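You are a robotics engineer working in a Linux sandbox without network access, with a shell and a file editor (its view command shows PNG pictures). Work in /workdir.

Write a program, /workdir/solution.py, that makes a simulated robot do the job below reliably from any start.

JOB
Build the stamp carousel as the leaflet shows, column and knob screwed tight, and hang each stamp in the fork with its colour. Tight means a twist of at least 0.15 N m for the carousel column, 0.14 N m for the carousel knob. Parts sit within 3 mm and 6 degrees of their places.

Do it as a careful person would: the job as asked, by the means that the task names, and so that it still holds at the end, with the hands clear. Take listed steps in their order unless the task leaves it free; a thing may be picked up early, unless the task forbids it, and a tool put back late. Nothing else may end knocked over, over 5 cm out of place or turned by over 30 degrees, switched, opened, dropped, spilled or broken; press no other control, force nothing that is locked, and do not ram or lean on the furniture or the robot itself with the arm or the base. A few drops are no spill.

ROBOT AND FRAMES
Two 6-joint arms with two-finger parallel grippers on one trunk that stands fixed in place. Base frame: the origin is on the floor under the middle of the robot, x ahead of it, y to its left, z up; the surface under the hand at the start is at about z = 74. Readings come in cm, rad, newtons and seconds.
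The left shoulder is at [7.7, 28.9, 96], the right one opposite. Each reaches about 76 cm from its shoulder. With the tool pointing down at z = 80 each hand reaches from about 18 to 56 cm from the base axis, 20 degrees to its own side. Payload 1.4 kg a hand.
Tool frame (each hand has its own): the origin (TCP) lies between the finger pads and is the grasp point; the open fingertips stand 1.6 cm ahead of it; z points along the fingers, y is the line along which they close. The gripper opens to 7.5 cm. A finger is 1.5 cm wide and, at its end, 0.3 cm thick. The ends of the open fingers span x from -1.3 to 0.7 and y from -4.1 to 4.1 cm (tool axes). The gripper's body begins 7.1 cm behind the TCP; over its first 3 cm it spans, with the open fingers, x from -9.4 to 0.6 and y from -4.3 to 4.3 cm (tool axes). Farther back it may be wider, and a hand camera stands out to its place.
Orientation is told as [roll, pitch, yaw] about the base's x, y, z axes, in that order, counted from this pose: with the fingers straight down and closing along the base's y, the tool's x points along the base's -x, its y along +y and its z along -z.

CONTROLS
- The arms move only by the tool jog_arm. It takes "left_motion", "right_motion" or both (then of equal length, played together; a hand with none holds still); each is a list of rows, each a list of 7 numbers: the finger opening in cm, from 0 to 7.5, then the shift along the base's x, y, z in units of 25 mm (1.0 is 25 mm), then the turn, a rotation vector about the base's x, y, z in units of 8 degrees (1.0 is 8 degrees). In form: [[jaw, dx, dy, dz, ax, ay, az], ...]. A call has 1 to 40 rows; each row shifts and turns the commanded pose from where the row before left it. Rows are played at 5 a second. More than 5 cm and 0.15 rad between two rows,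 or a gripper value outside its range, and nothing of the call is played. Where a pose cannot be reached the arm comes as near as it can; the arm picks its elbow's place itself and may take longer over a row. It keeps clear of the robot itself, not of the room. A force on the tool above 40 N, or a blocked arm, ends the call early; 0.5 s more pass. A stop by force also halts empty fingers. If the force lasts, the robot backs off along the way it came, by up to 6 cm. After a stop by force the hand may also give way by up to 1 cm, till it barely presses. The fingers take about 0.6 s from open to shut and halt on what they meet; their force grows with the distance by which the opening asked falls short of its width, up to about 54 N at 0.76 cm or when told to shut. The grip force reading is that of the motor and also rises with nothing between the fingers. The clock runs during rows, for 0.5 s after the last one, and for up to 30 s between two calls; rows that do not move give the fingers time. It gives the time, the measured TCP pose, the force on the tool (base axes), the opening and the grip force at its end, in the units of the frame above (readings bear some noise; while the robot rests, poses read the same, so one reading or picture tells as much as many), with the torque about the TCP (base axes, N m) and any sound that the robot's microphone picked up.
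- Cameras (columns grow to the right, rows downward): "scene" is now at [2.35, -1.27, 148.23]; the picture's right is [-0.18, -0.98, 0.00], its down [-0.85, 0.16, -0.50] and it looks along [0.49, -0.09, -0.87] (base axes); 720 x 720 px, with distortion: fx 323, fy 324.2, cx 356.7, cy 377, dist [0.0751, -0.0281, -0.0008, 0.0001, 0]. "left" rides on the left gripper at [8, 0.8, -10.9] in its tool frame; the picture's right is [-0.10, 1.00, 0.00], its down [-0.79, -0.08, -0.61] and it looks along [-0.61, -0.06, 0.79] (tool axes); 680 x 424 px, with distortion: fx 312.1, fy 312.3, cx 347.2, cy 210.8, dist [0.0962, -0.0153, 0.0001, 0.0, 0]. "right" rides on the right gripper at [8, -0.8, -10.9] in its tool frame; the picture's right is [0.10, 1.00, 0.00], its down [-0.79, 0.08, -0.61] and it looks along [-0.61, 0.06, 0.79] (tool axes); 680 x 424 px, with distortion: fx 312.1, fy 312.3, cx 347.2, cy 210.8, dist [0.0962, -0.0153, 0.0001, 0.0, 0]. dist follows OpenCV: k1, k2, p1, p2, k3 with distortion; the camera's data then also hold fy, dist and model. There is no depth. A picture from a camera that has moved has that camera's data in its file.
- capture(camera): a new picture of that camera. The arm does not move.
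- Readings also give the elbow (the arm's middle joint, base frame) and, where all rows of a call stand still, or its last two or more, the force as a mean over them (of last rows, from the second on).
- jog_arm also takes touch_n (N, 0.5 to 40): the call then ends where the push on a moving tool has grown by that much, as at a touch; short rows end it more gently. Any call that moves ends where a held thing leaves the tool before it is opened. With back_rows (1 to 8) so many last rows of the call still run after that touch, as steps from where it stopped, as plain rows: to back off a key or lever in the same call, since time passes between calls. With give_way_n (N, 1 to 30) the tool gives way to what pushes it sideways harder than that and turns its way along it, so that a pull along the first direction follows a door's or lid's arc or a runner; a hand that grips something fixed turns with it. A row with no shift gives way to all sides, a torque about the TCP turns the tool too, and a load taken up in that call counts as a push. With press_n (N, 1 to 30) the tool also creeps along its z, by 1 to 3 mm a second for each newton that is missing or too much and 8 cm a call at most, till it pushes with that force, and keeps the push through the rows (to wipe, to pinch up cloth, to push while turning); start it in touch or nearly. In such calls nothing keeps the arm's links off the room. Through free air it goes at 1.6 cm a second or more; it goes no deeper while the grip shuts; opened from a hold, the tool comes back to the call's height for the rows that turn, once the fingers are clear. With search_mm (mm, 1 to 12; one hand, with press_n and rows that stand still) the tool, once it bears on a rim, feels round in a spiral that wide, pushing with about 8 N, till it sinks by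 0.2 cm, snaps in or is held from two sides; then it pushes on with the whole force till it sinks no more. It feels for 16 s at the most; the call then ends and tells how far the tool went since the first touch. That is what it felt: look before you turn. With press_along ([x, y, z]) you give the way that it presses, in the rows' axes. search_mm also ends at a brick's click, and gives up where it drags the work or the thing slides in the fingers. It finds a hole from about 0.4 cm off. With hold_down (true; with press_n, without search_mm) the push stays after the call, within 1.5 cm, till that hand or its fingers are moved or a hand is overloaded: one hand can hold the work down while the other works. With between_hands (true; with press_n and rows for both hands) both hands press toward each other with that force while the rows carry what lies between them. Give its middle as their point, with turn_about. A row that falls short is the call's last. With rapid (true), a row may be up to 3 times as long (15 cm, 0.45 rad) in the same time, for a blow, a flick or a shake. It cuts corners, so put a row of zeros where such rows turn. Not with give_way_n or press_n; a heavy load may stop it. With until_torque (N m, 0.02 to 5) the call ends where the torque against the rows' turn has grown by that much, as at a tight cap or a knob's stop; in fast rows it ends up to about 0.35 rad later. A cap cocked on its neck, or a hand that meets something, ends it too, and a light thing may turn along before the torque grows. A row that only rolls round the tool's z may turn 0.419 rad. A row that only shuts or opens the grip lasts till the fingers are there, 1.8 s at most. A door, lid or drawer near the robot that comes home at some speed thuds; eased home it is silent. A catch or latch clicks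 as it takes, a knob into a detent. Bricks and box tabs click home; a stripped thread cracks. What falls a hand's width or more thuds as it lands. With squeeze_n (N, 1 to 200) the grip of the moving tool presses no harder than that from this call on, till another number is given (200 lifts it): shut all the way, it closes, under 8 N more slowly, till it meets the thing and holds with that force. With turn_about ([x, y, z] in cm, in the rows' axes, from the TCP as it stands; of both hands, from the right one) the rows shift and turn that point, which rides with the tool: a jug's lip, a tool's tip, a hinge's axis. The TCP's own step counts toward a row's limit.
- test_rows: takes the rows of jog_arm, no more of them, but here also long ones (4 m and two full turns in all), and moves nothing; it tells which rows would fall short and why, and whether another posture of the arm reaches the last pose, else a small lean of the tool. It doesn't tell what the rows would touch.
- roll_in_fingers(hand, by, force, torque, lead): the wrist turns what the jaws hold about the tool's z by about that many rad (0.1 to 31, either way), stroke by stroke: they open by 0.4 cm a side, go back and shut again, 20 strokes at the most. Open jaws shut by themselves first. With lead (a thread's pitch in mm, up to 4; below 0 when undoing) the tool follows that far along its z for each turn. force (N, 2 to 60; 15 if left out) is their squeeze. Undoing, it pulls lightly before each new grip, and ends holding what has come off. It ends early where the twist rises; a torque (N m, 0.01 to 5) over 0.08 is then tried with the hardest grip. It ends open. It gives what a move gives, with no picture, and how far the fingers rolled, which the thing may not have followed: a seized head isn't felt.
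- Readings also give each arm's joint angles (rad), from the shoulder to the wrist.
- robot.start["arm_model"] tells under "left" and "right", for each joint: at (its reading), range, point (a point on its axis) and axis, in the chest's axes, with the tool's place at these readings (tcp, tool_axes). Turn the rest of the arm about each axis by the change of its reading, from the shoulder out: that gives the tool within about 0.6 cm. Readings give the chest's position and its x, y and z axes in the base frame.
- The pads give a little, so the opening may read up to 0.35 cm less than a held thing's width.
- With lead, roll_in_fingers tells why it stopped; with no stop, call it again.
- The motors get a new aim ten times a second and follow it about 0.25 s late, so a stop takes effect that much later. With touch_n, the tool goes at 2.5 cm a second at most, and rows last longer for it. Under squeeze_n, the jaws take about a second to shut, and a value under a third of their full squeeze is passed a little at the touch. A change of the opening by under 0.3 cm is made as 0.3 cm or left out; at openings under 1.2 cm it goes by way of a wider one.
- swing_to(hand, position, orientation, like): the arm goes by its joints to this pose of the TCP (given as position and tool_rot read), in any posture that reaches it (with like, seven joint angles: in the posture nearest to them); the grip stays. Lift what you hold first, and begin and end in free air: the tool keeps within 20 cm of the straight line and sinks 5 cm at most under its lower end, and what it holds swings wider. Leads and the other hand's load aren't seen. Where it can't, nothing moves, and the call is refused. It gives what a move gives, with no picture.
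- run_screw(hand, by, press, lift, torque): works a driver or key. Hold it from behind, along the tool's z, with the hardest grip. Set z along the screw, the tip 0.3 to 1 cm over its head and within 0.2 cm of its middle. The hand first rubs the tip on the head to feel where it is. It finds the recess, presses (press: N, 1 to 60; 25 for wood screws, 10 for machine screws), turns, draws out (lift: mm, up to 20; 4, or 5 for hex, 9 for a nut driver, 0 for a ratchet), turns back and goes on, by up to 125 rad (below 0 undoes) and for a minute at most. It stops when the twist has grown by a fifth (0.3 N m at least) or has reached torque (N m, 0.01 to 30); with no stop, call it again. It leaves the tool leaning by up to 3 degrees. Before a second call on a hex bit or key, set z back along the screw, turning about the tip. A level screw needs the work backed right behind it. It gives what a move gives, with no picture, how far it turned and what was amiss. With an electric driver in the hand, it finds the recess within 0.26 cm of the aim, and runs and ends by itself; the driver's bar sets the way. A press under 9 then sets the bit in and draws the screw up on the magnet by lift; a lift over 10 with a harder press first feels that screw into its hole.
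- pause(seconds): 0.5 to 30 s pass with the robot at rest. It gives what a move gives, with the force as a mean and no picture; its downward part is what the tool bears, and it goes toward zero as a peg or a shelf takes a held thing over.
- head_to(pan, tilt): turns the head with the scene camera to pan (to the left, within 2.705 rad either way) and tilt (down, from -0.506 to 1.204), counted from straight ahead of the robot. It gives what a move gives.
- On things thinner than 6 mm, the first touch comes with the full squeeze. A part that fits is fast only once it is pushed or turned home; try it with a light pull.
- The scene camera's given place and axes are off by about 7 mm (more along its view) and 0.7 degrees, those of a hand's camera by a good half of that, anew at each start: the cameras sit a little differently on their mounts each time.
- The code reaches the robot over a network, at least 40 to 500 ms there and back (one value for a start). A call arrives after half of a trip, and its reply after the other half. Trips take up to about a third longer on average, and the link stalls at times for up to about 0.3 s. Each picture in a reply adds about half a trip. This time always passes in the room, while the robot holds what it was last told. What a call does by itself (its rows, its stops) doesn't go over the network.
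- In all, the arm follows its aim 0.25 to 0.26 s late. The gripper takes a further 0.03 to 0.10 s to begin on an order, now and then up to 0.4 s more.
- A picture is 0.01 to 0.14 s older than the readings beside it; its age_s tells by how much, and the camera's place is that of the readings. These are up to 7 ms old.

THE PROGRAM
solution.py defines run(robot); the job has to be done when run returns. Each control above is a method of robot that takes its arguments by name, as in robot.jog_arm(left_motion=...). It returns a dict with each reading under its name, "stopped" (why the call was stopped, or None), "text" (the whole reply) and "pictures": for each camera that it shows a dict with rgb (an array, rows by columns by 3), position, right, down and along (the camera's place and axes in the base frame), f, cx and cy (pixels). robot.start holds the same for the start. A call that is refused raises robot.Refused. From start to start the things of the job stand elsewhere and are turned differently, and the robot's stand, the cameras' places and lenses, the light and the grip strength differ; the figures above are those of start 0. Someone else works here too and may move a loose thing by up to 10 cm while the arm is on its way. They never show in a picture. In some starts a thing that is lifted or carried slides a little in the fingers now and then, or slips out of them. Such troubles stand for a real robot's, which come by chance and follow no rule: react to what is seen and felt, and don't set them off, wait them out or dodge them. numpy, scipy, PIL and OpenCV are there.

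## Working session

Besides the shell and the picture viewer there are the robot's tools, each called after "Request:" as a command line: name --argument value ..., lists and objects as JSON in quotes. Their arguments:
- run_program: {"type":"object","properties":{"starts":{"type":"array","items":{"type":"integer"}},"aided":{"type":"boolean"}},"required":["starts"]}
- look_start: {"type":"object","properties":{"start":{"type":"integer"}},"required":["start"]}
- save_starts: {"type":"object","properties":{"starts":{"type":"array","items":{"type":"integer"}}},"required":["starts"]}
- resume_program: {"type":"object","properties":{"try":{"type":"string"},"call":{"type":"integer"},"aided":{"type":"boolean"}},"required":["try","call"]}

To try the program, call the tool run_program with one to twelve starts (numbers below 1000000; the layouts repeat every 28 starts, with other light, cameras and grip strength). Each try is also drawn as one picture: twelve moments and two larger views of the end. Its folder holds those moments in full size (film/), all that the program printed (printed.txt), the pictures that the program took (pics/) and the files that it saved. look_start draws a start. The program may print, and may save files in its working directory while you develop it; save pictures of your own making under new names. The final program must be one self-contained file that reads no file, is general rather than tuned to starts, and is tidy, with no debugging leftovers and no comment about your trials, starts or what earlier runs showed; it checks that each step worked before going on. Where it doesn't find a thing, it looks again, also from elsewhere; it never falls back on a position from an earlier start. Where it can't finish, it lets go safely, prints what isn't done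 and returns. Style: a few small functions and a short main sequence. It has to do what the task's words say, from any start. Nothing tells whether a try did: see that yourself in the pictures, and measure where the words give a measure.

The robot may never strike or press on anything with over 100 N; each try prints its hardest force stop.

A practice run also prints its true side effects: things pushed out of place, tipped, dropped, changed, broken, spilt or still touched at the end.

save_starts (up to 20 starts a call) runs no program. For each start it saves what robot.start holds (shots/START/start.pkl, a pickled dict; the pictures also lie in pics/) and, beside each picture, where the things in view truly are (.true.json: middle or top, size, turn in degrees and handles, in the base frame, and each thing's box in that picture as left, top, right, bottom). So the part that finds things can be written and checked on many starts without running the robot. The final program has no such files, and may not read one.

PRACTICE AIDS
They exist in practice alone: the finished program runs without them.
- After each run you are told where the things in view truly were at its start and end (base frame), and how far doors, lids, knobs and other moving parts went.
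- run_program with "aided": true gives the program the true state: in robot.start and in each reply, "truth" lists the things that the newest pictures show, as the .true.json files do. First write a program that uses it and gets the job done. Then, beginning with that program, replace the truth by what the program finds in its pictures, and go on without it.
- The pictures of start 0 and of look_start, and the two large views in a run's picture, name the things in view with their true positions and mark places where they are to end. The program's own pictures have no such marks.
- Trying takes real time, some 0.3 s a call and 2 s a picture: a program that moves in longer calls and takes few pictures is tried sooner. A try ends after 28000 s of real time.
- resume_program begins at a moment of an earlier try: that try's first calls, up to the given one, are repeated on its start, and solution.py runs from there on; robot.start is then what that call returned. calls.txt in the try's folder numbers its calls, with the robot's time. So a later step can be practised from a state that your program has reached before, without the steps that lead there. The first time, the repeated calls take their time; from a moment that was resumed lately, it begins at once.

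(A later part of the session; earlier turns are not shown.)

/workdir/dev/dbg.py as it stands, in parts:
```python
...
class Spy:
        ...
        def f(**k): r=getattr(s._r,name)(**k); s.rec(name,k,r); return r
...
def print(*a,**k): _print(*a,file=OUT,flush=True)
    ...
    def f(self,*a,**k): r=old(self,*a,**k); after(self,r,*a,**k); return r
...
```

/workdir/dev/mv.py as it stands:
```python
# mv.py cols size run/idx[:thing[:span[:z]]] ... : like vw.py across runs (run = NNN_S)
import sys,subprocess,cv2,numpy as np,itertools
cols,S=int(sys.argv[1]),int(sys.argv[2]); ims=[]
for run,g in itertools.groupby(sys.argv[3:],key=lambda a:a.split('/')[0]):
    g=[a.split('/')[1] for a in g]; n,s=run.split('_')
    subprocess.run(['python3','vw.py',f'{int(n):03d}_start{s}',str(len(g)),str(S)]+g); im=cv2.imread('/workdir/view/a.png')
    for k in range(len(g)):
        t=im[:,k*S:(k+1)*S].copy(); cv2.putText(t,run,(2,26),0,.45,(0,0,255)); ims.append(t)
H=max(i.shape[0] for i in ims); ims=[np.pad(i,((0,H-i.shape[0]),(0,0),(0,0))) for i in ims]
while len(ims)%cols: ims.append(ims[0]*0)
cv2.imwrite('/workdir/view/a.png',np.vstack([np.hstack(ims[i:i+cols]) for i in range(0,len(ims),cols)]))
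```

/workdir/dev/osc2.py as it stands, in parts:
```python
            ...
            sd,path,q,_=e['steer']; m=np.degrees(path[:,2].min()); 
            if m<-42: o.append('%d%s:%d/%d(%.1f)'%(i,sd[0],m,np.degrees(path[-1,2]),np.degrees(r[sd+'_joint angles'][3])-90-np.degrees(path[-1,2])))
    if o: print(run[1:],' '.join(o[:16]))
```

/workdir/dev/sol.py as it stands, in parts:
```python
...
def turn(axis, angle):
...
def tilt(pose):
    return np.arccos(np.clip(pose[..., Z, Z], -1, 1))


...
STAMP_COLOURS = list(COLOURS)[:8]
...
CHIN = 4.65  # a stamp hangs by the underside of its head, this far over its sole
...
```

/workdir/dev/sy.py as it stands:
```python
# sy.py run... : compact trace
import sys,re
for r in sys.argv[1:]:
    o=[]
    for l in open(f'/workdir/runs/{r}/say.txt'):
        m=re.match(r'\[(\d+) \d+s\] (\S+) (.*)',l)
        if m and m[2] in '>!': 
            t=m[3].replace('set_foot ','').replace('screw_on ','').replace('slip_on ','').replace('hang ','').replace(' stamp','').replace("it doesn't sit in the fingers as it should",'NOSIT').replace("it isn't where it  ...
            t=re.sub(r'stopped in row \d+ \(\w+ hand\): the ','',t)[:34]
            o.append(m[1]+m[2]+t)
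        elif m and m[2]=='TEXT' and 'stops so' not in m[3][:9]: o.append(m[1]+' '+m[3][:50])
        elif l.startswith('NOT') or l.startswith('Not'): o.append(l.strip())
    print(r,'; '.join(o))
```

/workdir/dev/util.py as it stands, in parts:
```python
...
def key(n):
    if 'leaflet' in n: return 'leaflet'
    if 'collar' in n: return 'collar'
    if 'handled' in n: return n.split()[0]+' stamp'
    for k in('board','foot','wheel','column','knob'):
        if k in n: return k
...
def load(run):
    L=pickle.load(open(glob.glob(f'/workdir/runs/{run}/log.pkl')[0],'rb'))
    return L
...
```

```bash
cd /workdir; cat src/b_see.py; sed -n 150,266p src/a_geo.py
```

```text
# ---------------------------------------------------------------- what is known

class Belief:
    """The joint covariance of the errors of all nodes."""

    def __init__(self):
        self.nodes = []
        self.cov = np.zeros((0, 0))

    def enrol(self, node):
        self.nodes.append(node)
        self.cov = np.pad(self.cov, (0, 6))
        return slice(len(self.cov) - 6, len(self.cov))

    def sensitivity(self, node, camera):
        """How the errors move the node against the camera, as a twist in the node's frame."""
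        return adjoint(inv(node.pose)) @ (node.jacobian() - camera.jacobian())

    def update(self, node, camera, fit):
        """Takes in the fit, going over it again since large errors do not add up linearly."""
        slope = self.sensitivity(node, camera)
        doubt = slope @ self.cov @ slope.T
        seen = inv(camera.pose) @ fit.pose
        gain = self.cov @ slope.T @ inv(doubt + 1e-10 * np.eye(6))
        for _ in range(2):
            change = twist((gain @ untwist(inv(node.pose) @ camera.pose @ seen)).reshape(-1, 6))
            for other, step in zip(self.nodes, change):
                other.error = other.error @ step
        self.cov -= self.cov @ slope.T @ fit.weight @ slope @ self.cov
        self.cov = (self.cov + self.cov.T) / 2


class Node:
    """A frame that hangs on its parent with an uncertain error; the room itself is None."""
    name, pivot = None, (0, 0, 0)

    def __init__(self, belief, parent=None, given=EYE, spread=(0,) * 6, shape=None):
        self.belief, self.slot = belief, belief.enrol(self)
        self.parent, self.given, self.error, self.shape = parent, given, EYE, shape
        self.loosen(spread)

    @property
    def local(self):
        return self.given @ self.error

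    @property
    def pose(self):
        return self.parent.pose @ self.local if self.parent else self.local

    def rides_on(self, node):
        return self is node or bool(self.parent and self.parent.rides_on(node))

    def jacobian(self):
        matrix = self.parent.jacobian() if self.parent else np.zeros((6, len(self.belief.cov)))
        matrix[:, self.slot] = adjoint(self.pose)
        return matrix

    def doubt(self, local, spread):
        """The covariance for a spread that is given along the parent's axes and about the pivot."""
        carry = adjoint(shift(*self.pivot)) @ np.kron(np.eye(2), local[:3, :3].T)
        return carry @ np.diag(np.square(spread)) @ carry.T

    def loosen(self, spread, keep=1.0):
        """Adds doubt, and keeps only a share of what was learnt."""
        cov = self.belief.cov
        cov[self.slot] *= keep
        cov[:, self.slot] *= keep
        cov[self.slot, self.slot] += self.doubt(self.given, spread)
        self.error = twist(keep * untwist(self.error))

    def put(self, parent, pose, spread):
        self.parent, self.given = parent, inv(parent.pose) @ pose if parent else pose
        self.loosen(spread, keep=0)


class Thing(Node):
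    """A thing of the room; it has no shape till it has been found."""

    def __init__(self, belief, name, kind):
        super().__init__(belief)
        self.name, self.kind, self.pivot = name, kind, kind.paint[0][0]
        self.credit = 0.  # how well the last clear view bore it out

    @property
    def held(self):
        return bool(self.parent) and not isinstance(self.parent, Thing)

    def forget(self):
        self.shape, self.parent, self.credit = None, None, 0.


# ---------------------------------------------------------------- pictures

Fit = namedtuple("Fit", "quality shown pose weight")
PLAIN = ("steel", "white")  # these look like the table, and show by their edges
GLOSSY = ("brass", "shadow")
SPOTS = grid((-1, 0, 1), (-1, 0, 1), [0])
GOOD, FAIR = 0.55, 0.44  # the least quality of a fit that finds a thing, and of one that confirms it
UNSEEN = Fit(0, 0, None, None)


def colour_distance(seen, name):
    ratio = np.log((seen + .08) / (np.float32(COLOURS[name]) + .08))
    return norm(ratio - 0.7 * ratio.mean(-1, keepdims=True), axis=-1)


def direction(normals):
    return np.round(np.arctan2(normals[:, 1], normals[:, 0]) * 8 / np.pi).astype(int) % 8


class Picture:
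    def __init__(self, data, camera):
        self.camera = camera
        self.rgb = data["rgb"].astype(np.float32) / 255
        self.light = cv2.GaussianBlur(self.rgb ** np.float32(2.2), (0, 0), 0.7)
        self.focal, self.centre = np.array([data["f"], data["fy"]]), np.array([data["cx"], data["cy"]])
        self.lens = np.array(data["dist"], float)
        self.size = np.array(self.rgb.shape[1::-1])

    def project(self, pose, points):
        ahead = apply(inv(self.camera.pose) @ pose, points)
        flat = ahead[..., :2] / np.maximum(ahead[..., 2:], 1e-3)
        r2 = np.minimum((flat ** 2).sum(-1, keepdims=True), 3)
        skew = self.lens[[3, 2]]
        bent = flat * (1 + self.lens[0] * r2 + self.lens[1] * r2 ** 2 + 2 * (flat.clip(-2, 2) @ skew)[..., None])
        return (bent + r2 * skew) * self.focal + self.centre

    def inside(self, pixels):
        return ((pixels > 3) & (pixels < self.size - 4)).all(-1)

    @staticmethod
    def sample(image, pixels):
        return cv2.remap(image, pixels.astype(np.float32), None, cv2.INTER_CUBIC, borderMode=cv2.BORDER_REPLICATE)

    def in_view(self, node, pose, points):
        """Which points of a node at this pose are neither out of the picture nor behind something else."""
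        shown = self.inside(self.project(pose, points))
        camera = self.camera.pose
        for other in self.camera.belief.nodes:
            if other.shape and other is not node and other.name != "board" and shown.any():
                back = inv(other.pose)
                eye = apply(back @ camera, [[0, 0, 2.5 if other is self.camera.parent else 0]])[0]
                shown &= ~other.shape.hides(eye, apply(back @ pose, points), 0 if isinstance(other, Thing) else .2)
        return shown

    def silhouette(self, shape, pose):
        eye = (inv(pose) @ self.camera.pose)[:3, 3]
        faces = np.einsum("nij,nj->ni", shape.edges[:, 2:], eye - shape.edges[:, 0]) > 0
        edges = shape.edges[faces[:, 0] != faces[:, 1]]
        own_hand = self.camera.parent and shape is self.camera.parent.shape
        return edges if own_hand else edges[~shape.hides(eye, edges[:, 0], -0.02)]

    def outline(self, node, shape, pose):
        """The edges that show at this pose, and their share of the whole silhouette."""
        edges = self.silhouette(shape, pose)
        shown = self.in_view(node, pose, edges[:, 0])
        return edges[shown], shown.sum() / max(1, len(shown))

    def pixels(self, edges, pose):
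        """Where the edges lie in the picture, and their normals there."""
        pixels = self.project(pose, edges[:, 0])
        return pixels, unit(self.project(pose, edges[:, 0] + 0.01 * edges[:, 1]) - pixels)[:, ::-1] * [1, -1]

    def linearise(self, edges, pose, step):
        """Pixels and normals of the edges, and how the pixels move with the step."""
        pixels, normals = self.pixels(edges, pose @ twist(step))
        return pixels, normals, (self.project(pose @ twist(step + 1e-4 * np.eye(6)), edges[:, 0]) - pixels) / 1e-4

    @cached_property
    def edge_maps(self):
        """Edge strength in eight directions, spread out widely, a little and not at all."""
        smooth = cv2.GaussianBlur(self.rgb, (0, 0), 0.8)
        dx, dy = cv2.Sobel(smooth, -1, 1, 0), cv2.Sobel(smooth, -1, 0, 1)
        strength = np.array([norm(dx * np.cos(a) + dy * np.sin(a), axis=2) for a in np.float32(circle(16)[:8])])
        clear = (strength - np.roll(strength, 4, 0)).clip(0) / (strength + 0.2)
        return [np.array([cv2.blur(cv2.dilate(layer, np.ones((k, k))), (k, k)) for layer in clear]) for k in (5, 3, 1)]

    def scan(self, pixels, normals, slopes, doubt):
        """The step within the doubt that lays an outline best on the picture's edges, by a narrowing random search."""
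        root = np.linalg.cholesky(doubt)
        moves = root.T @ slopes.reshape(6, -1)
        sizes, axes = np.linalg.eigh(moves @ moves.T / len(pixels))
        sizes = np.sqrt(sizes.clip(1e-9))
        if sizes.max() < 0.8:
            return np.zeros(6)
        some = RANDOM.permutation(len(pixels))[:90]
        moves = np.einsum("ij,jnk->ink", (root @ axes).T, slopes[:, some])
        tries = 1.3 * RANDOM.normal(size=(int(np.clip(4 * np.prod(1 + sizes), 150, 6000)), 6))
        for maps, reach in zip(self.edge_maps[:1] + self.edge_maps, (2.5, 1.5, .8, 0)):
            score = self.lookup(maps, direction(normals[some]), pixels[some] + np.tensordot(tries, moves, 1))
            best = tries[np.argsort(0.003 * (tries ** 2).sum(1) - score)[:12]]
            tries = np.vstack([best, best.repeat(15, 0) + RANDOM.normal(size=(180, 6)) * np.minimum(reach / sizes, .6)])
        return root @ axes @ best[0]

    def snap(self, pixels, normals, span):
        """How far along each normal the nearest strong edge lies, and how clear it is."""
        offsets = np.arange(-span - 1, span + 1.01, 0.5)
        line = pixels[:, None] + normals[:, None] * offsets[:, None]
        light = sum(self.sample(self.light, line + side * normals[:, None, ::-1] * [1, -1]) for side in (-1, 0, 1)) / 3
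        level = (light[:, 4:] + light[:, :-4]).mean(2).clip(1e-3) / 2
        rise = norm(light[:, 2:] - light[:, :-2], axis=2)
        before, here, after = rise[:, :-2], rise[:, 1:-1], rise[:, 2:]
        strength = np.where((here > before) & (here >= after), 32 * here * level ** -0.545, 0)
        peak = np.arange(len(pixels)), (strength * np.exp(-(offsets[2:-2] / span) ** 2)).argmax(1)
        fine = offsets[2:-2] + (0.25 * (before - after) / np.minimum(before - 2 * here + after, -1e-9)).clip(-.5, .5)
        return fine[peak], ((strength[peak] - 1.5) / 5).clip(0, 1)

    def fit(self, node, shape, pose, doubt):
        """Lays the shape's outline on the picture near the pose; the quality is the share that finds an edge."""
        edges, shown = self.outline(node, shape, pose)
        if len(edges) < 20 or shown < (0.1 if node.parent else 0.25):
            return UNSEEN
        sight = (inv(pose) @ self.camera.pose)[:3, 3] - edges[:, 0].mean(0)
        extent = norm(edges[:, 0].std(0))
        about = adjoint(shift(*edges[:, 0].mean(0)))
        flaws = np.diag(np.repeat([0.005 + 0.003 * extent + 0.0005 * norm(sight), 0.002 + 0.02 / extent], 3) ** 2)
        flaws[:3, :3] += np.outer(sight, sight) * (0.001 + 0.025 / extent) ** 2
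        true_doubt, doubt = doubt, doubt + about @ flaws @ about.T
        blur = np.hypot(0.8, 0.05 * self.focal[0] / norm(sight))
        step = self.scan(*self.linearise(edges, pose, np.zeros(6)), doubt)
        edges, shown = self.outline(node, shape, pose @ twist(step))
        if len(edges) < 20:
            return UNSEEN
        for span in (3, 3, 2, 2, 2):
            pixels, normals, slopes = self.linearise(edges, pose, step)
            slope = (slopes * normals).sum(2)
            miss, clear = self.snap(pixels, normals, round(span * blur))
            trust = clear / (1 + (2.5 * miss / span / blur) ** 2) ** 2 / (0.7 * blur) ** 2
            information = slope * trust @ slope.T
            damping = inv(np.eye(6) + information @ doubt)
            pull = damping @ slope @ (trust * (miss + step @ slope))
            step = doubt @ pull
        quality = np.mean((clear > 0.2) & (abs(miss) < blur)) - 0.01 * max(0, step @ pull - 16)
        if isinstance(node, Thing) and not node.held and quality > FAIR:
            quality -= self.off_colour(node, pose @ twist(step))
        return Fit(quality, shown, pose @ twist(true_doubt @ pull), damping @ information)

    @cached_property
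    def white(self):
        """The table's colour, which is the commonest among those with much blue in them."""
        pixels = self.project(EYE, grid(np.arange(21, 70), np.arange(-45, 45), [TABLE]))
        colours = self.sample(self.rgb, np.vstack([pixels[self.inside(pixels)], self.centre])[None])[0]
        return np.median(colours[colours[:, 2] >= np.percentile(colours[:, 2], 70)], axis=0).clip(0.05)

    def likeness(self, colour):
        """Where the picture has this colour."""
        if colour in PLAIN:
            return self.edge_maps[1].max(0).clip(.2, .6) - .2
        own, table, wood = (np.exp(-(colour_distance(self.rgb / self.white, name) / .25) ** 2)
                            for name in (colour, "table", "wood"))
        return own / (own + table + wood + 0.2)

    def lookup(self, maps, layers, pixels):
        at = pixels.round().astype(int).clip(0, self.size - 1)
        return maps[layers, at[..., 1], at[..., 0]].mean(-1)

    def promise(self, thing, pose, moves, alike):
        """How much speaks for the thing at the pose, moved in the picture by each of the moves."""
        edges = self.silhouette(thing.kind.shape, pose)
        if len(edges) < 20:
            return np.zeros(len(moves))
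        pixels, normals = self.pixels(edges[::1 + len(edges) // 60], pose)
        point, radius, _ = thing.kind.paint[0]
        within = self.project(pose, point + radius * SPOTS)
        beyond = np.vstack([pixels + 4 * unit(pixels - pixels.mean(0)), 1.9 * pixels - 0.9 * pixels.mean(0)])[::3]
        return (self.lookup(self.edge_maps[0], direction(normals), pixels + moves[:, None])
                + 0.7 * self.lookup(alike[None], 0, within + moves[:, None])
                - self.lookup(alike[None], 0, beyond + moves[:, None]))

    def off_colour(self, thing, pose):
        """How much the colours speak against the thing being at this pose."""
        eye, misses = (inv(pose) @ self.camera.pose)[:3, 3], []
        for point, radius, colour in thing.kind.paint:
            spots = point + radius * SPOTS
            before = spots + 1.8 * unit(eye - spots)
            spots = spots[self.in_view(thing, pose, before) & ~thing.kind.shape.hides(eye, before, 0)]
            if len(spots) and colour != "steel":
                seen = self.sample(self.rgb, self.project(pose, spots)[None])[0].clip(0) / self.white
                own = colour_distance(seen, colour)
                rivals = STAMP_COLOURS if colour in STAMP_COLOURS else [colour]
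                nearest = np.min([colour_distance(seen, rival) for rival in rivals], axis=0)
                misses.append(np.percentile((own - (.55 if colour in GLOSSY else .25)).clip(0) + 2 * (own - nearest), 35))
        return np.mean(misses or 0)


    @cached_property
    def ball(self):
        middle = (self.skin.min(0) + self.skin.max(0)) / 2
        return middle, norm(self.skin - middle, axis=1).max()

    def hides(self, eye, points, grow):
        """Which of the points lie behind the shape, seen from the eye."""
        def near(middle, radius):
            return np.flatnonzero(norm(middle - eye) ** 2 - (rays @ (middle - eye)) ** 2 < (radius + abs(grow)) ** 2)

        hidden = np.zeros(len(points), bool)
        rays = unit(points - eye)
        for planes, middle, radius in self.solids if len(near(*self.ball)) else ():
            which = near(middle, radius)
            there = points[which] @ planes[:, :3].T + planes[:, 3] - grow
            here = eye @ planes[:, :3].T + planes[:, 3] - grow
            crossing = there / np.where(there == here, 1e-9, there - here)
            hidden[which] |= (np.where(there > here, crossing, 0).max(1, initial=0)
                              < np.where(there < here, crossing, 1).min(1, initial=1))
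        return hidden


# Colours as shares of the table's; the first eight in their order round the wheel.
COLOURS = {"red": (.76, .25, .27), "orange": (.97, .54, .28), "yellow": (.94, .83, .27), "green": (.30, .59, .33),
           "teal": (.24, .62, .64), "blue": (.27, .39, .75), "purple": (.51, .32, .69), "pink": (.95, .51, .74),
           "black": (.29, .30, .31), "white": (.90, .93, .97), "steel": (.58, .53, .48),
           "brass": (.70, .55, .22), "shadow": (.20, .13, .04), "wood": (.80, .63, .43), "table": (.9, .9, .9)}
STAMP_COLOURS = list(COLOURS)[:8]
BOARD = (9.0, 38.0, 0.6)  # half depth, half width, height
BOSS, STUD = 2.2, 3.4  # heights on the foot
SHOULDER, SPINDLE, COLUMN = 8.0, 12.7, 13.6  # heights on the column
COLLAR, PLATE, HUB, KNOB = 1.2, 0.31, 2.2, 2.08
CHIN = 4.65  # a stamp hangs by the underside of its head, this far over its sole
DOT, FORK, MOUTH = 4.3, 6.5, 8.33  # radii on the wheel

# paint: spots with their radii and colours; rests: the poses in which it can lie;
# width: its width where it is gripped; floor: how far down on it the fingertips go; weight: in newtons.
Kind = namedtuple("Kind", "shape paint rests width floor weight", defaults=(None, None, .25))


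def lying(height, lean=np.pi / 2):
    return list(turn(Z, circle(24)) @ shift(z=height) @ turn(Y, lean))


def wheel_shape():
    shape = Shape().lathe([(0, PLATE), (1.29, PLATE), (1.29, HUB), (.58, HUB), (0, HUB)], (2, 3))
    prong = np.array([[5.9, .53, PLATE], [7.68, .53, PLATE], [MOUTH, 1.03, PLATE]])
    tooth = np.vstack([prong, apply(turn(Z, np.pi / 4), prong[::-1] * [1, -1, 1])])
    for fork in turn(Z, circle(8)):
        shape.lathe([(1, PLATE), (.8, PLATE), (0, PLATE)], (1,), fork[:3, X] * DOT)
        shape.line(apply(fork, np.vstack([prong[0] * [1, -1, 1], tooth])))
        shape.solid(apply(fork, np.vstack([tooth, tooth * [1, 1, 0]])))
    return shape.solid(apply(turn(Z, circle(16)), [[5.9, 0, 0], [5.9, 0, PLATE]]).reshape(-1, 3))


def leaflet_shape():
    sheet = shift(z=.5) @ turn(Y, .543)
    shape = Shape().solid(apply(sheet, grid((0, .4), (-21, 21), (0, 30.4))), 1.2)
    shape.line(apply(sheet, [(0, 21, 12), (0, 21, 30.4), (0, -21, 30.4), (0, -21, 12)]), step=1)
    for height in (9.4, 17.9):
        shape.line(apply(sheet, [(0, 20, height), (0, -20, height)]), step=2)
    return shape


def catalogue():
    board = Shape().block(*BOARD, .5).solid(grid((-1, 1), (16, 18), (.6, 2.4)))  # with the wheel's peg
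    foot = Shape().lathe([(0, 0), (6.18, 0), (6.18, .81), (1.6, 1.6), (1.4, BOSS), (.39, BOSS), (.39, STUD), (0, STUD)])
    column = Shape().lathe([(0, 0), (1.24, 0), (1.24, SHOULDER - .1), (1.14, SHOULDER), (.5, SHOULDER),
                            (.5, SPINDLE - .1), (.39, SPINDLE), (.39, COLUMN - .1), (.3, COLUMN), (0, COLUMN)], (3, 6, 8))
    collar = Shape().lathe([(0, 0), (1.06, 0), (1.06, COLLAR), (.56, COLLAR), (0, COLLAR)], (2, 3))
    knob = Shape().lathe([(0, 0), (1.46, 0), (1.46, 1.69), (1.03, KNOB), (0, KNOB)], (2,))
    stamp = Shape().block(1.37, 1.37, 1.78).lathe([(0, 1.78), (.78, 1.78), (.45, 2.45), (.45, CHIN), (1.12, CHIN),
                                                   (1.14, 5.63), (.91, 6.19), (0, 6.4)])
    dots = [((DOT * np.cos(a), DOT * np.sin(a), PLATE), .3, colour) for a, colour in zip(circle(8), STAMP_COLOURS)]
    kinds = {
        "board": Kind(board, [((0, 0, .6), (6, 35, 0), "wood")], [EYE]),
        "leaflet": Kind(leaflet_shape(), [((11.2, 15.3, 19.1), 1, "black")], turn(Z, np.arange(-.24, .25, .06))),
        "foot": Kind(foot, [((0, 0, 1), 3, "black")], [EYE], .78, BOSS + .15, 9.5),
        "wheel": Kind(wheel_shape(), [((0, 0, PLATE), 2.4, "white")] + dots, turn(Z, circle(40)), 2.58, .6, 1.7)}
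    for colour in STAMP_COLOURS:
        kinds[colour + " stamp"] = Kind(stamp, [((0, 0, 5.4), .4, colour)],
                                        list(turn(Z, circle(24)[:6])) + lying(1.49, 1.64), 2.28, CHIN)
    kinds["knob"] = Kind(knob, [((0, 0, 1), .7, "black")],
                         [EYE, shift(z=KNOB) @ turn(Y, np.pi)] + lying(1.46), 2.92, .3)
    kinds["column"] = Kind(column, [((0, 0, 7.2), .8, "steel")], [EYE] + lying(1.24), 2.48, 6.3, 3.3)
    for name in ("first collar", "second collar"):
        kinds[name] = Kind(collar, [((0, 0, .8), .65, "brass"), ((0, 0, COLLAR), .1, "shadow")],
                           [EYE] + lying(1.06), 2.12, .2)
    return kinds


@lru_cache(maxsize=None)
def hand_shape(gap):
    """Fingers, gripper body and camera in the tool frame, with the fingers' outline as that camera sees it."""
    outline = [[(.52, 0, 1.56), (-.11, 0, 1.56)], [(-.62, 0, 1.4), (-1.77, 0, .1), (-3.27, 0, -2.3)],
               [(.62, .263, 1.5), (.81, .442, -.4)], [(.81, .588, -1.3), (.81, 1.757, -4.1)]]
    cuts = [grid((back, .62), (0, thick), (z,))
            for z, back, thick in ((1.6, -.5, .3), (-1, -2.6, .65), (-4.8, -5.5, 2.25), (-7.1, -9.4, 2.25))]
    shape = Shape()
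    for finger in (np.diag([1, side, 1, 1]) @ shift(y=gap / 2) for side in (1, -1)):
        for corners in outline:
            shape.line(apply(finger, corners), step=0.1)
        for a, b, step in zip(cuts, cuts[1:], (.6, 1.2, 2)):
            shape.solid(apply(finger, np.vstack([a, b])), step)
    shape.solid(grid((-9.4, .6), (-4.8, 4.8), (-6.2, -10.1)), 2)
    shape.solid(grid((-7.8, -1), (-3.4, 3.4), (-10.1, -19)), 2.5)
    shape.solid(grid((-1, 7), (-1.3, 1.3), (-11.3, -12.8)), 1.5)
    return shape.solid(grid((7, 10.5), (-2.1, 2.1), (-10.1, -13.6)), 1.5)


def link_shapes():
    """Generous hulls of upper arm, forearm and wrist, each in the frame of its joint."""
    cube = grid(*[(-1, 1)] * 3)
    ends = [[(0, 0, 0), (0, 0, 26.4)], [(0, 0, 0), (6, 0, 6), (24.5, 0, 6)], [(0, 0, 0), (7.4, 0, 0), (7.4, 0, 5)]]
    return [None] + [Shape().solid(np.vstack([4 * cube + end for end in link]), 3.5) for link in ends] + [None, None]
```

```bash
cd /workdir/dev; cat util.py | head -60; cat lg.py; python sy.py 023_start12 | tail -c 900
```

```text
import sys,pickle,json,glob,time; sys.path.insert(0,'/workdir/dev')
from sol import *
import sol
np.set_printoptions(precision=2,suppress=True,linewidth=190)
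K=catalogue(); sol.catalogue=lambda: K
def key(n):
    if 'leaflet' in n: return 'leaflet'
    if 'collar' in n: return 'collar'
    if 'handled' in n: return n.split()[0]+' stamp'
    for k in('board','foot','wheel','column','knob'):
        if k in n: return k
def truth(s,cams=('scene','left','right')):
    T={}
    for c in cams:
        d=json.load(open(f'/workdir/shots/{s}/pics/000_{c}.true.json'))
        for t in (d if isinstance(d,list) else d['things']): T[t['name']+str(t['centre'][0])]=t
    return list(T.values())
MID={'board':.3,'foot':1.7,'wheel':1.1,'column':6.8,'knob':1.0,'collar':.6,'stamp':3.2}
def centre(name,pose): return apply(pose,[[8,0,13.3] if name=='leaflet' else [0,0,MID[name.split()[-1]]]])[0]
def overlay(pic,nodes,k=1):
    im=cv2.resize((pic.rgb[:,:,::-1]**.8*255).astype(np.uint8),None,fx=k,fy=k,interpolation=cv2.INTER_CUBIC)
    for n in nodes:
        if not n.shape: continue
        P=pic.outline(n,n.shape,n.pose)[0][:,0] if isinstance(n,Thing) or n is pic.camera.parent else n.shape.skin
        for u in pic.project(n.pose,P):
            if pic.inside(u): cv2.circle(im,(int((u[0]+.5)*k),int((u[1]+.5)*k)),0 if k<2 else 1,(0,255,0) if isinstance(n,Thing) else (0,0,255),-1)
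    return im
class Still:
    def __init__(s,n): s.start=pickle.load(open(f'/workdir/shots/{n}/start.pkl','rb'))
    def capture(s,camera): return s.start
def load(run):
    L=pickle.load(open(glob.glob(f'/workdir/runs/{run}/log.pkl')[0],'rb'))
    return L
def dec(r): return dict(r,pictures={c:dict(p,rgb=cv2.imdecode(p['rgb'],1)) for c,p in r['pictures'].items()})
class Tape:
    def __init__(s,L): s.L=L; s.start=dec(L[0]['reply']); s.i=0
    def seek(s,b,i):
        s.i=i; r=[e['reply'] for e in s.L[:i] if 'left_position' in e['reply']][-1]
        for a in b.arms: a.read(r)
        return {'left':b.left,'right':b.right,'scene':None}[s.L[i]['args']['camera']]
    def capture(s,camera): return dec(s.L[s.i]['reply'])
def errors(b,T,tol=1.0):
    out=[];E={}
    for n,th in b.things.items():
        c=[t for t in T if key(t['name'])==(n if 'collar' not in n else 'collar')]
        if not th.shape: out.append(n.split()[0]+':MISS'); continue
        if not c: continue
        t=min(c,key=lambda t:norm(centre(n,th.pose)-t['centre']))
        dy=(np.degrees(np.arctan2(th.pose[1,0],th.pose[0,0]))-t['yaw']+45)%90-45 if 'stamp' in n and t['tilt']<40 else (np.degrees(np.arctan2(th.pose[1,0],th.pose[0,0]))-t['yaw']+180)%360-180 if n=='wheel' else 0
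        E[n]=(centre(n,th.pose)-t['centre']+[0,0,.9*(n=='board')],np.degrees(tilt(th.pose))-t['tilt'],dy)
    m=np.median([e[0] for e in E.values()],0)*[1,1,0]
    for n,(e,dt,dy) in E.items():
        if norm(e-m)>tol*(1+2*(n=='leaflet')) or abs(dt)>10 or abs(dy)>10: out.append(f'{n.split()[0]}:{norm(e-m):.1f}/{dt:.0f}/{dy:.0f}')
    return ' '.join(out)
def revive(L,i):
    S=pickle.loads(L[i]['snap']); b=Bench(Tape(L)); N=b.belief.nodes; b.belief.cov=S['cov']
    for n,(p,g,e,sh,c) in zip(N,S['nodes']):
        n.parent=None if p is None else N[p]; n.given=g; n.error=e
        if isinstance(n,Thing): n.shape=n.kind.shape if sh else None; n.credit=c
    for a,d in zip(b.arms,S['arms']): a.__dict__.update(d)
# lg.py run [from [to]] : one line per call
from util import *
L=load(sys.argv[1]); a=int(sys.argv[2]) if len(sys.argv)>2 else 0; b=int(sys.argv[3]) if len(sys.argv)>3 else len(L)
only=sys.argv[4] if len(sys.argv)>4 else ''
for i in range(len(L))[a:b]:
    e=L[i]; r=e['reply']
    if e['name']=='capture':
        if only=='m': continue
        s=''
        if 'est' in e:
            s=' '.join('%s:%s'%(f[0][:4],'%.2f/%.1f'%f[1:] if f[0]!='SEARCH' else '%s=%d'%f[1:]) for f in e['est']['fits']).replace('0.','.')
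        if only not in('','l','m'):
            s=' '.join(x for x in s.split() if any(o[:4] in x or o=='collar' and x[0]=='c' and x[1] in '12' for o in only.split(',')))
            for o in only.split(','):
                for n,(P,_) in e.get('est',{}).get('things',{}).items():
                    c=[t for t in r.get('truth',[]) if key(t['name'])==key(n.replace('stamp','handled'))]
                    if o in n and c:
                        t=min(c,key=lambda t:norm(centre(n,P)-t['centre'])); s+=' |%s %s t%d e%s t%.0f'%(n[:3],str(t['centre']).replace(' ',''),t['tilt'],str((centre(n,P)-t['centre']).round(2).tolist()).replace(' ','').replace('0.','.'),np.degrees(tilt(P)))
                        if n=='wheel' or 'stamp' in n: s+=' y%d/%d'%(t['yaw'],(np.degrees(np.arctan2(P[1,0],P[0,0]))-t['yaw']+45)%90-45)
        print(i,'LOOK',e['args']['camera'][0],s)
    elif 'left_position' in r and only!='l':
        sd='left' if 'left_motion' in e['args'] or e['args'].get('hand')=='left' else 'right'; rows=e['args'].get(sd+'_motion',[])
        x=''
        if 'steer' in e: x=' qerr %s'%np.degrees(e['steer'][2]-e['steer'][1][-1]).round(1)
        print(i,'%.0fs'%r['time_s'],sd[0],len(rows),'%.1f,%.1f,%.1f'%tuple(r[sd+'_position']),'g%.1f'%r[sd+'_finger_gap'],'F%d,%d,%d'%tuple(np.round(r[sd+'_ft_force'])),'T%.2f'%r[sd+'_wrist_torque'][2],x if only=='m' else '',r.get('stopped') or '',r.get('sound') or '')
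023_start12 13>foot; 20>set_down right foot; 29>column; 135>c1; 170>wheel; 209>c2; 237>knob; 244>set_down right knob; 406>red; 426>orange; 447>yellow; 469!yellow it isn't in its place; 471>yellow; 489>green; 510>teal; 531>blue; 561!blue it isn't in its place; 563>blue; 581>purple; 606>pink; 635!pink it isn't in its place; 637>pink
```

```bash
cd /workdir/dev; cat > hg.py <<'E'
# hg.py run colour from to : the stamp against its fork, true and believed, call by call
from util import *
L=load(sys.argv[1]); c=sys.argv[2]; k=STAMP_COLOURS.index(c); w=None; last=''
for i in range(int(sys.argv[3]),int(sys.argv[4])):
    e=L[i]; r=e['reply']; T={key(t['name']):t for t in r.get('truth',[])}; w=T.get('wheel',w); t=T.get(c+' stamp'); s=''
    if t and w and e['name']=='capture':
        p=(turn(Z,-np.radians(w['yaw']+45*k))@[*np.subtract(t['centre'],w['centre']),1]); s='true %.2f %.2f %.2f s%d t%d w%d/t%d'%(*p[:3],(t['yaw']-w['yaw']-45*k+45)%90-45,t['tilt'],w['yaw'],w['tilt'])
    if 'est' in e and c+' stamp' in e['est']['things']:
        W=e['est']['things']['wheel'][0]@turn(Z,k*np.pi/4); P=inv(W)@e['est']['things'][c+' stamp'][0]
        s+=' | est %.2f %.2f %.2f t%.0f neck %.2f'%(*(P@[0,0,3.2,1])[:3]-[0,0,1.1],np.degrees(tilt(P)),(P@[0,0,CHIN,1])[0])+' '+' '.join('%s:%.2f/%.1f'%(f[0][:3],*f[1:]) for f in e['est']['fits'] if f[0] in(c,'wheel'))
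        cam=e['args']['camera']
        if cam!='scene':
            H=inv(W)@e['est']['arms'][cam][1]; s+=' z%s y%s'%(H[:3,2].round(1),H[:3,1].round(1))
        print(i,cam[0],s)
    elif 'left_position' in r and len(sys.argv)>5:
        sd='left' if 'left_motion' in e['args'] else 'right'
        print(i,'  ',sd[0],len(e['args'].get(sd+'_motion',[])),'%.2f,%.2f,%.2f'%tuple(r[sd+'_position']),'g%.1f'%r[sd+'_finger_gap'],np.degrees(r[sd+'_joint angles']).round().astype(int))
E
python hg.py 023_start12 yellow 455 489 m; python hg.py 023_start12 pink 618 657
```

```text
455    l 16 39.96,-13.12,88.68 g2.1 [51 45  0 67 36 89 -1]
456 l true 10.75 -0.42 -1.70 s-1 t1 w-121/t0 | est 10.71 -0.36 -1.71 t1 neck 10.72 whe:0.63/0.2 yel:0.83/0.6 z[ 0.5 -0.2 -0.9] y[0.4 0.9 0. ]
457    l 6 38.63,-12.37,89.03 g2.1 [52 40  0 74 32 89  0]
458    l 1 38.67,-12.23,89.04 g2.1 [52 40  0 74 32 89  0]
459    l 1 38.76,-11.78,88.71 g2.1 [52 40  0 75 32 89 -1]
460    l 10 36.66,-10.89,88.91 g2.1 [53 35  0 84 28 89  0]
461 l true 6.88 -0.06 -1.50 s1 t1 w-122/t0 | est 6.87 -0.09 -1.44 t1 neck 6.84 whe:0.80/0.4 yel:0.86/0.2 z[ 0.5 -0.2 -0.9] y[0.4 0.9 0. ]
462    l 1 36.50,-10.91,88.82 g2.1 [53 35  0 83 29 89  0]
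463    l 1 36.33,-10.85,88.65 g2.1 [53 35  0 83 29 89  0]
464    l 1 36.46,-10.76,88.65 g2.1 [53 35  0 83 29 89  0]
465    l 7 36.50,-11.01,88.09 g2.1 [53 36  0 83 28 89  0]
466    l 1 36.50,-11.01,88.09 g2.1 [53 36  0 83 28 89  0]
467    l 2 36.48,-11.03,88.09 g4.7 [53 36  0 83 28 89  0]
468    l 8 35.00,-9.35,91.99 g4.7 [54 29  0 85 33 90  1]
469 l true 6.80 0.00 -2.40 s1 t2 w-123/t2 | est 6.73 -0.02 -2.14 t0 neck 6.74 whe:0.86/0.4 yel:0.90/0.3 z[ 0.5 -0.2 -0.8] y[ 0.3  0.9 -0. ]
470    l 19 27.03,35.83,97.27 g4.7 [-11  -6   0 112  71  89 -26]
471 s true 6.80 0.00 -2.40 s1 t2 w-123/t2 | est 6.79 -0.05 -2.19 t0 neck 6.80 whe:0.86/0.8 yel:0.95/0.4
472    r 11 35.86,-11.98,90.84 g4.7 [ 30  13   0 107  44  91  13]
473 r true 6.80 0.00 -2.40 s1 t2 w-123/t2 | est 6.79 -0.05 -2.19 t0 neck 6.80 whe:0.82/0.5 yel:0.78/0.2 z[ 0.2  0.3 -0.9] y[-0.8  0.6  0. ]
474    r 7 37.20,-11.12,86.73 g4.7 [ 30  19   0 109  36  90  13]
475 r true 6.72 -0.04 -2.50 s1 t3 w-120/t3 | est 6.79 -0.05 -2.19 t0 neck 6.80 whe:0.34/0.5 yel:0.42/0.3 z[ 0.2  0.3 -0.9] y[-0.8  0.6  0. ]
476    r 1 37.26,-11.24,86.75 g4.7 [ 30  19   0 109  36  90  13]
477    r 1 37.27,-11.40,86.72 g4.7 [ 29  19   0 108  36  90  13]
478    r 2 37.32,-11.73,86.73 g2.1 [ 29  19   0 108  37  91  13]
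479    r 6 37.06,-11.24,87.53 g2.1 [ 30  18   0 107  38  91  14]
480 r true 6.59 0.11 -1.60 s2 t3 w-121/t1 | est 6.55 0.01 -1.51 t1 neck 6.57 whe:0.82/0.5 yel:0.65/0.2 z[ 0.2  0.3 -0.9] y[-0.7  0.7  0. ]
481    r 1 36.96,-11.02,87.13 g2.1 [ 31  18   0 108  37  92  13]
482    r 1 37.10,-11.18,87.08 g2.1 [ 31  18   0 108  37  92  12]
483    r 6 37.17,-10.84,86.72 g2.1 [ 31  19   0 108  36  92  12]
484    r 1 37.17,-10.80,86.73 g2.1 [ 31  19   0 108  36  92  12]
485    r 2 37.39,-10.91,86.74 g4.7 [ 31  19   0 108  36  93  12]
486    r 7 35.84,-11.26,90.99 g4.7 [ 32  13   0 106  44  93  13]
487 r true 6.61 0.07 -2.30 s-1 t2 w-111/t2 | est 6.68 0.02 -2.21 t0 neck 6.68 whe:0.70/0.5 yel:0.93/0.2 z[ 0.3  0.2 -0.9] y[-0.6  0.8 -0. ]
488    r 12 26.17,-35.37,97.07 g4.7 [-10  -1   0 109  77  89 -24]
618 r true -17.72 41.72 -6.40 s29 t0 w-114/t0 | est -17.60 42.03 -6.60 t0 neck -17.60 pin:0.85/0.9 z[-0.3  0.5 -0.8] y[-0.9 -0.5 -0. ]
620 r true 10.60 -0.00 -1.60 s-1 t1 w-114/t0 | est 10.62 -0.05 -1.59 t0 neck 10.63 whe:0.79/0.5 pin:0.77/0.8 z[-0.  -0.6 -0.8] y[ 1. -0. -0.]
625 r true 7.37 -0.10 -1.90 s2 t2 w-116/t0 | est 7.34 -0.05 -1.84 t2 neck 7.29 whe:0.78/0.4 pin:0.87/0.6 z[ 0.  -0.6 -0.8] y[1. 0. 0.]
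635 r true 7.64 -0.08 -2.00 s1 t9 w-120/t0 | est 7.36 -0.25 -2.14 t2 neck 7.31 whe:0.79/0.5 pin:0.45/0.7 z[ 0.1 -0.6 -0.8] y[1.  0.  0.1]
637 s true 7.64 -0.08 -2.00 s1 t9 w-120/t0 | est 7.41 -0.10 -2.04 t3 neck 7.35 whe:0.85/0.7 pin:0.66/0.8
639 r true 7.64 -0.08 -2.00 s1 t9 w-120/t0 | est 7.50 -0.11 -2.04 t5 neck 7.38 whe:0.89/0.4 pin:0.75/1.0 z[-0.2 -0.1 -1. ] y[ 0.3 -1.   0. ]
641 r true 7.54 -0.05 -2.10 s1 t8 w-120/t1 | est 7.52 -0.11 -2.04 t5 neck 7.38 whe:0.86/0.3 pin:0.51/1.0 z[-0.2 -0.1 -1. ] y[ 0.3 -1.   0. ]
646 r true 6.45 -0.17 -1.50 s1 t3 w-121/t0 | est 6.20 -0.16 -1.52 t0 neck 6.21 whe:0.87/0.3 pin:0.70/0.5 z[-0.3 -0.1 -1. ] y[ 0.4 -0.9  0. ]
655 r true 6.73 0.13 -2.20 s2 t0 w-125/t0 | est 6.45 -0.05 -2.26 t1 neck 6.49 whe:0.83/0.4 pin:0.68/0.7 z[-0.3 -0.1 -1. ] y[ 0.4 -0.9 -0. ]
```

```bash
cd /workdir/dev; python hg.py 023_start12 pink 619 636 m | cut -c1-110; python hg.py 023_start2 pink 685 705 m| cut -c1-130;  python hg.py 023_start1 pink 632 652 m| cut -c1-130
```

```text
619    r 32 22.29,-12.27,87.42 g2.1 [ 30  -4   0 136  44  52 -76]
620 r true 10.60 -0.00 -1.60 s-1 t1 w-114/t0 | est 10.62 -0.05 -1.59 t0 neck 10.63 whe:0.79/0.5 pin:0.77/0.8 z
621    r 6 23.59,-11.56,87.31 g2.1 [ 31   0   0 132  45  52 -76]
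622    r 1 23.78,-11.56,87.65 g2.1 [ 30  -1   0 132  45  52 -76]
623    r 1 23.71,-11.69,87.45 g2.1 [ 30   0   0 132  45  52 -77]
624    r 10 25.45,-10.70,87.17 g2.1 [ 30   6   0 127  46  52 -77]
625 r true 7.37 -0.10 -1.90 s2 t2 w-116/t0 | est 7.34 -0.05 -1.84 t2 neck 7.29 whe:0.78/0.4 pin:0.87/0.6 z[ 0.
626    r 1 25.41,-10.61,87.06 g2.1 [ 30   5   0 128  44  52 -74]
627    r 1 25.51,-10.61,87.05 g2.1 [ 30   5   0 128  43  52 -74]
628    r 1 25.58,-10.61,87.04 g2.1 [ 30   5   0 128  43  52 -74]
629    r 1 25.63,-10.65,87.01 g2.1 [ 30   5   0 128  43  52 -75]
630    r 1 25.65,-10.70,87.02 g2.1 [ 30   5   0 128  43  52 -75]
631    r 8 25.33,-10.45,86.86 g2.1 [ 30   5   0 129  43  51 -73]
632    r 1 25.20,-10.35,86.86 g2.1 [ 31   5   0 129  43  51 -73]
633    r 2 24.10,-10.53,87.03 g4.6 [ 31   5   0 129  45  50 -72]
634    r 7 25.11,-12.55,90.71 g4.7 [ 26   1   0 123  57  50 -78]
635 r true 7.64 -0.08 -2.00 s1 t9 w-120/t0 | est 7.36 -0.25 -2.14 t2 neck 7.31 whe:0.79/0.5 pin:0.45/0.7 z[ 0.
685    r 6 64.29,-19.06,83.61 g2.2 [11 58  0 55 33 96 13]
686 r true -30.79 17.72 -5.50 s-19 t3 w-125/t0 | est -30.82 18.07 -5.57 t2 neck -30.81 pin:0.83/0.9 z[-0.6  0.1 -0.8] y[-0.2 -1.  
687    r 25 20.58,-9.52,87.52 g2.1 [ 41  -6   0 136  38  56 -60]
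688 r true 10.93 -0.20 -1.80 s-1 t2 w-125/t0 | est 11.03 -0.28 -1.85 t2 neck 11.02 whe:0.84/0.4 pin:0.86/0.8 z[ 0.1 -0.5 -0.8] y[1
689    r 6 22.20,-9.31,87.53 g2.1 [ 38  -2   0 133  39  54 -65]
690    r 1 22.24,-9.36,87.57 g2.1 [ 37  -2   0 133  39  54 -65]
691    r 1 22.64,-9.55,88.00 g2.1 [ 36  -3   0 133  40  54 -66]
692    r 10 24.31,-8.85,87.39 g2.1 [ 35   4   0 128  41  53 -68]
693 r true 7.38 -0.06 -1.90 s2 t2 w-126/t0 | est 7.39 -0.11 -1.86 t3 neck 7.33 whe:0.81/0.4 pin:0.80/0.4 z[ 0.2 -0.6 -0.8] y[1.  0
694    r 1 24.16,-8.67,87.40 g2.1 [ 36   3   0 129  40  54 -66]
695    r 1 24.35,-8.78,87.40 g2.1 [ 36   3   0 129  40  54 -66]
696    r 1 24.44,-8.81,87.36 g2.1 [ 36   3   0 129  40  54 -66]
697    r 1 24.50,-8.95,87.36 g2.1 [ 36   3   0 129  40  55 -67]
698    r 1 24.55,-9.05,87.35 g2.1 [ 35   3   0 129  40  55 -66]
699    r 8 24.15,-8.85,86.98 g2.1 [ 36   3   0 130  39  54 -65]
700    r 1 24.04,-8.70,86.98 g2.1 [ 36   3   0 130  39  54 -65]
701    r 2 22.96,-8.81,87.18 g4.6 [ 37   3   0 130  41  53 -64]
702    r 8 23.81,-10.81,90.66 g4.6 [ 32  -1   0 124  53  53 -70]
703 r true 7.64 0.00 -2.00 s-1 t7 w-129/t0 | est 7.72 -0.19 -2.10 t6 neck 7.56 whe:0.84/0.5 pin:0.64/0.6 z[ 0.2 -0.5 -0.8] y[1.  0
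704    r 19 25.29,-36.00,96.79 g4.6 [-13  -6   0 113  74  89 -24]
632    r 7 57.00,-18.10,85.17 g2.1 [ 12  47   0  70  38  82 -18]
633 r true -21.31 16.67 -4.90 s1 t1 w-124/t0 | est -21.50 16.72 -4.97 t1 neck -21.49 pin:0.86/0.8 z[-0.4 -0.2 -0.9] y[ 0.4 -0.9  0
634    r 22 21.92,-7.44,89.49 g2.1 [ 57 -10   0 134  31 100  25]
635 r true 11.02 0.10 -0.80 s0 t0 w-124/t0 | est 11.00 0.20 -0.88 t0 neck 10.99 whe:0.90/0.3 pin:0.93/0.8 z[-0.4 -0.2 -0.9] y[ 0.3
636    r 6 23.57,-6.98,89.43 g2.1 [ 54  -7   0 132  30  99  23]
637    r 1 23.57,-7.00,89.40 g2.1 [ 54  -7   0 132  30  99  23]
638    r 1 23.75,-7.15,88.96 g2.1 [ 54  -6   0 133  28 100  23]
639    r 10 26.38,-6.46,89.40 g2.1 [ 51  -2   0 128  28  98  19]
640 r true 6.49 -0.14 -0.90 s0 t1 w-124/t0 | est 6.31 -0.12 -0.98 t3 neck 6.38 whe:0.91/0.4 pin:0.77/0.6 z[-0.4 -0.2 -0.9] y[ 0.3 
641    r 1 26.41,-6.59,89.21 g2.1 [ 50  -1   0 127  30  97  19]
642    r 1 26.04,-6.71,88.32 g2.1 [ 50   1   0 127  30  96  19]
643    r 1 26.44,-6.51,89.28 g2.1 [ 50  -1   0 127  30  96  19]
644    r 1 26.53,-6.33,89.35 g2.1 [ 50  -1   0 127  29  96  19]
645    r 1 26.07,-6.88,88.05 g2.1 [ 50   1   0 127  30  96  19]
646    r 6 26.32,-6.73,88.73 g2.1 [ 50   0   0 127  29  97  19]
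647    r 1 26.29,-6.86,88.89 g2.1 [ 50  -1   0 127  30  97  19]
648    r 2 26.28,-6.91,88.94 g4.7 [ 50  -1   0 127  30  97  19]
649    r 8 24.83,-8.29,93.80 g4.7 [ 50  -9   0 123  42  97  19]
650 r true 6.79 -0.04 -2.20 s-3 t0 w-121/t0 | est 6.64 -0.02 -2.30 t1 neck 6.67 whe:0.85/0.5 pin:0.76/0.8 z[-0.4 -0.1 -0.9] y[ 0.3
651    r 12 27.30,-36.21,97.57 g4.7 [-11  -3   0 109  74  91 -25]
```

```bash
cd /workdir/dev; python mv.py 2 620 23_12/625 23_12/635 23_2/693 23_2/703; python lg.py 023_start12 623 635
```

```text
623 1155s r 1 23.7,-11.7,87.5 g2.1 F-2,0,0 T-0.02   
624 1158s r 10 25.4,-10.7,87.2 g2.1 F-1,0,-1 T-0.01   
625 LOOK r whee:.78/.4 red:.80/.8 oran:.56/.4 knob:.72/1.0 pink:.87/.6 c2:.78/.4 blue:.94/.3 teal:.62/.2
626 1159s r 1 25.4,-10.6,87.1 g2.1 F0,0,-1 T0.07   
627 1160s r 1 25.5,-10.6,87.0 g2.1 F-1,1,1 T0.04   
628 1160s r 1 25.6,-10.6,87.0 g2.1 F-4,-1,0 T0.03   
629 1161s r 1 25.6,-10.7,87.0 g2.1 F-5,-1,0 T0.05   
630 1162s r 1 25.6,-10.7,87.0 g2.1 F-6,-1,-1 T0.04   
631 1164s r 8 25.3,-10.4,86.9 g2.1 F-1,-2,3 T0.02   
632 1165s r 1 25.2,-10.3,86.9 g2.1 F1,-1,0 T0.05   
633 1166s r 2 24.1,-10.5,87.0 g4.6 F-1,-1,3 T0.06   
634 1168s r 7 25.1,-12.6,90.7 g4.7 F-2,0,1 T0.01   
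```

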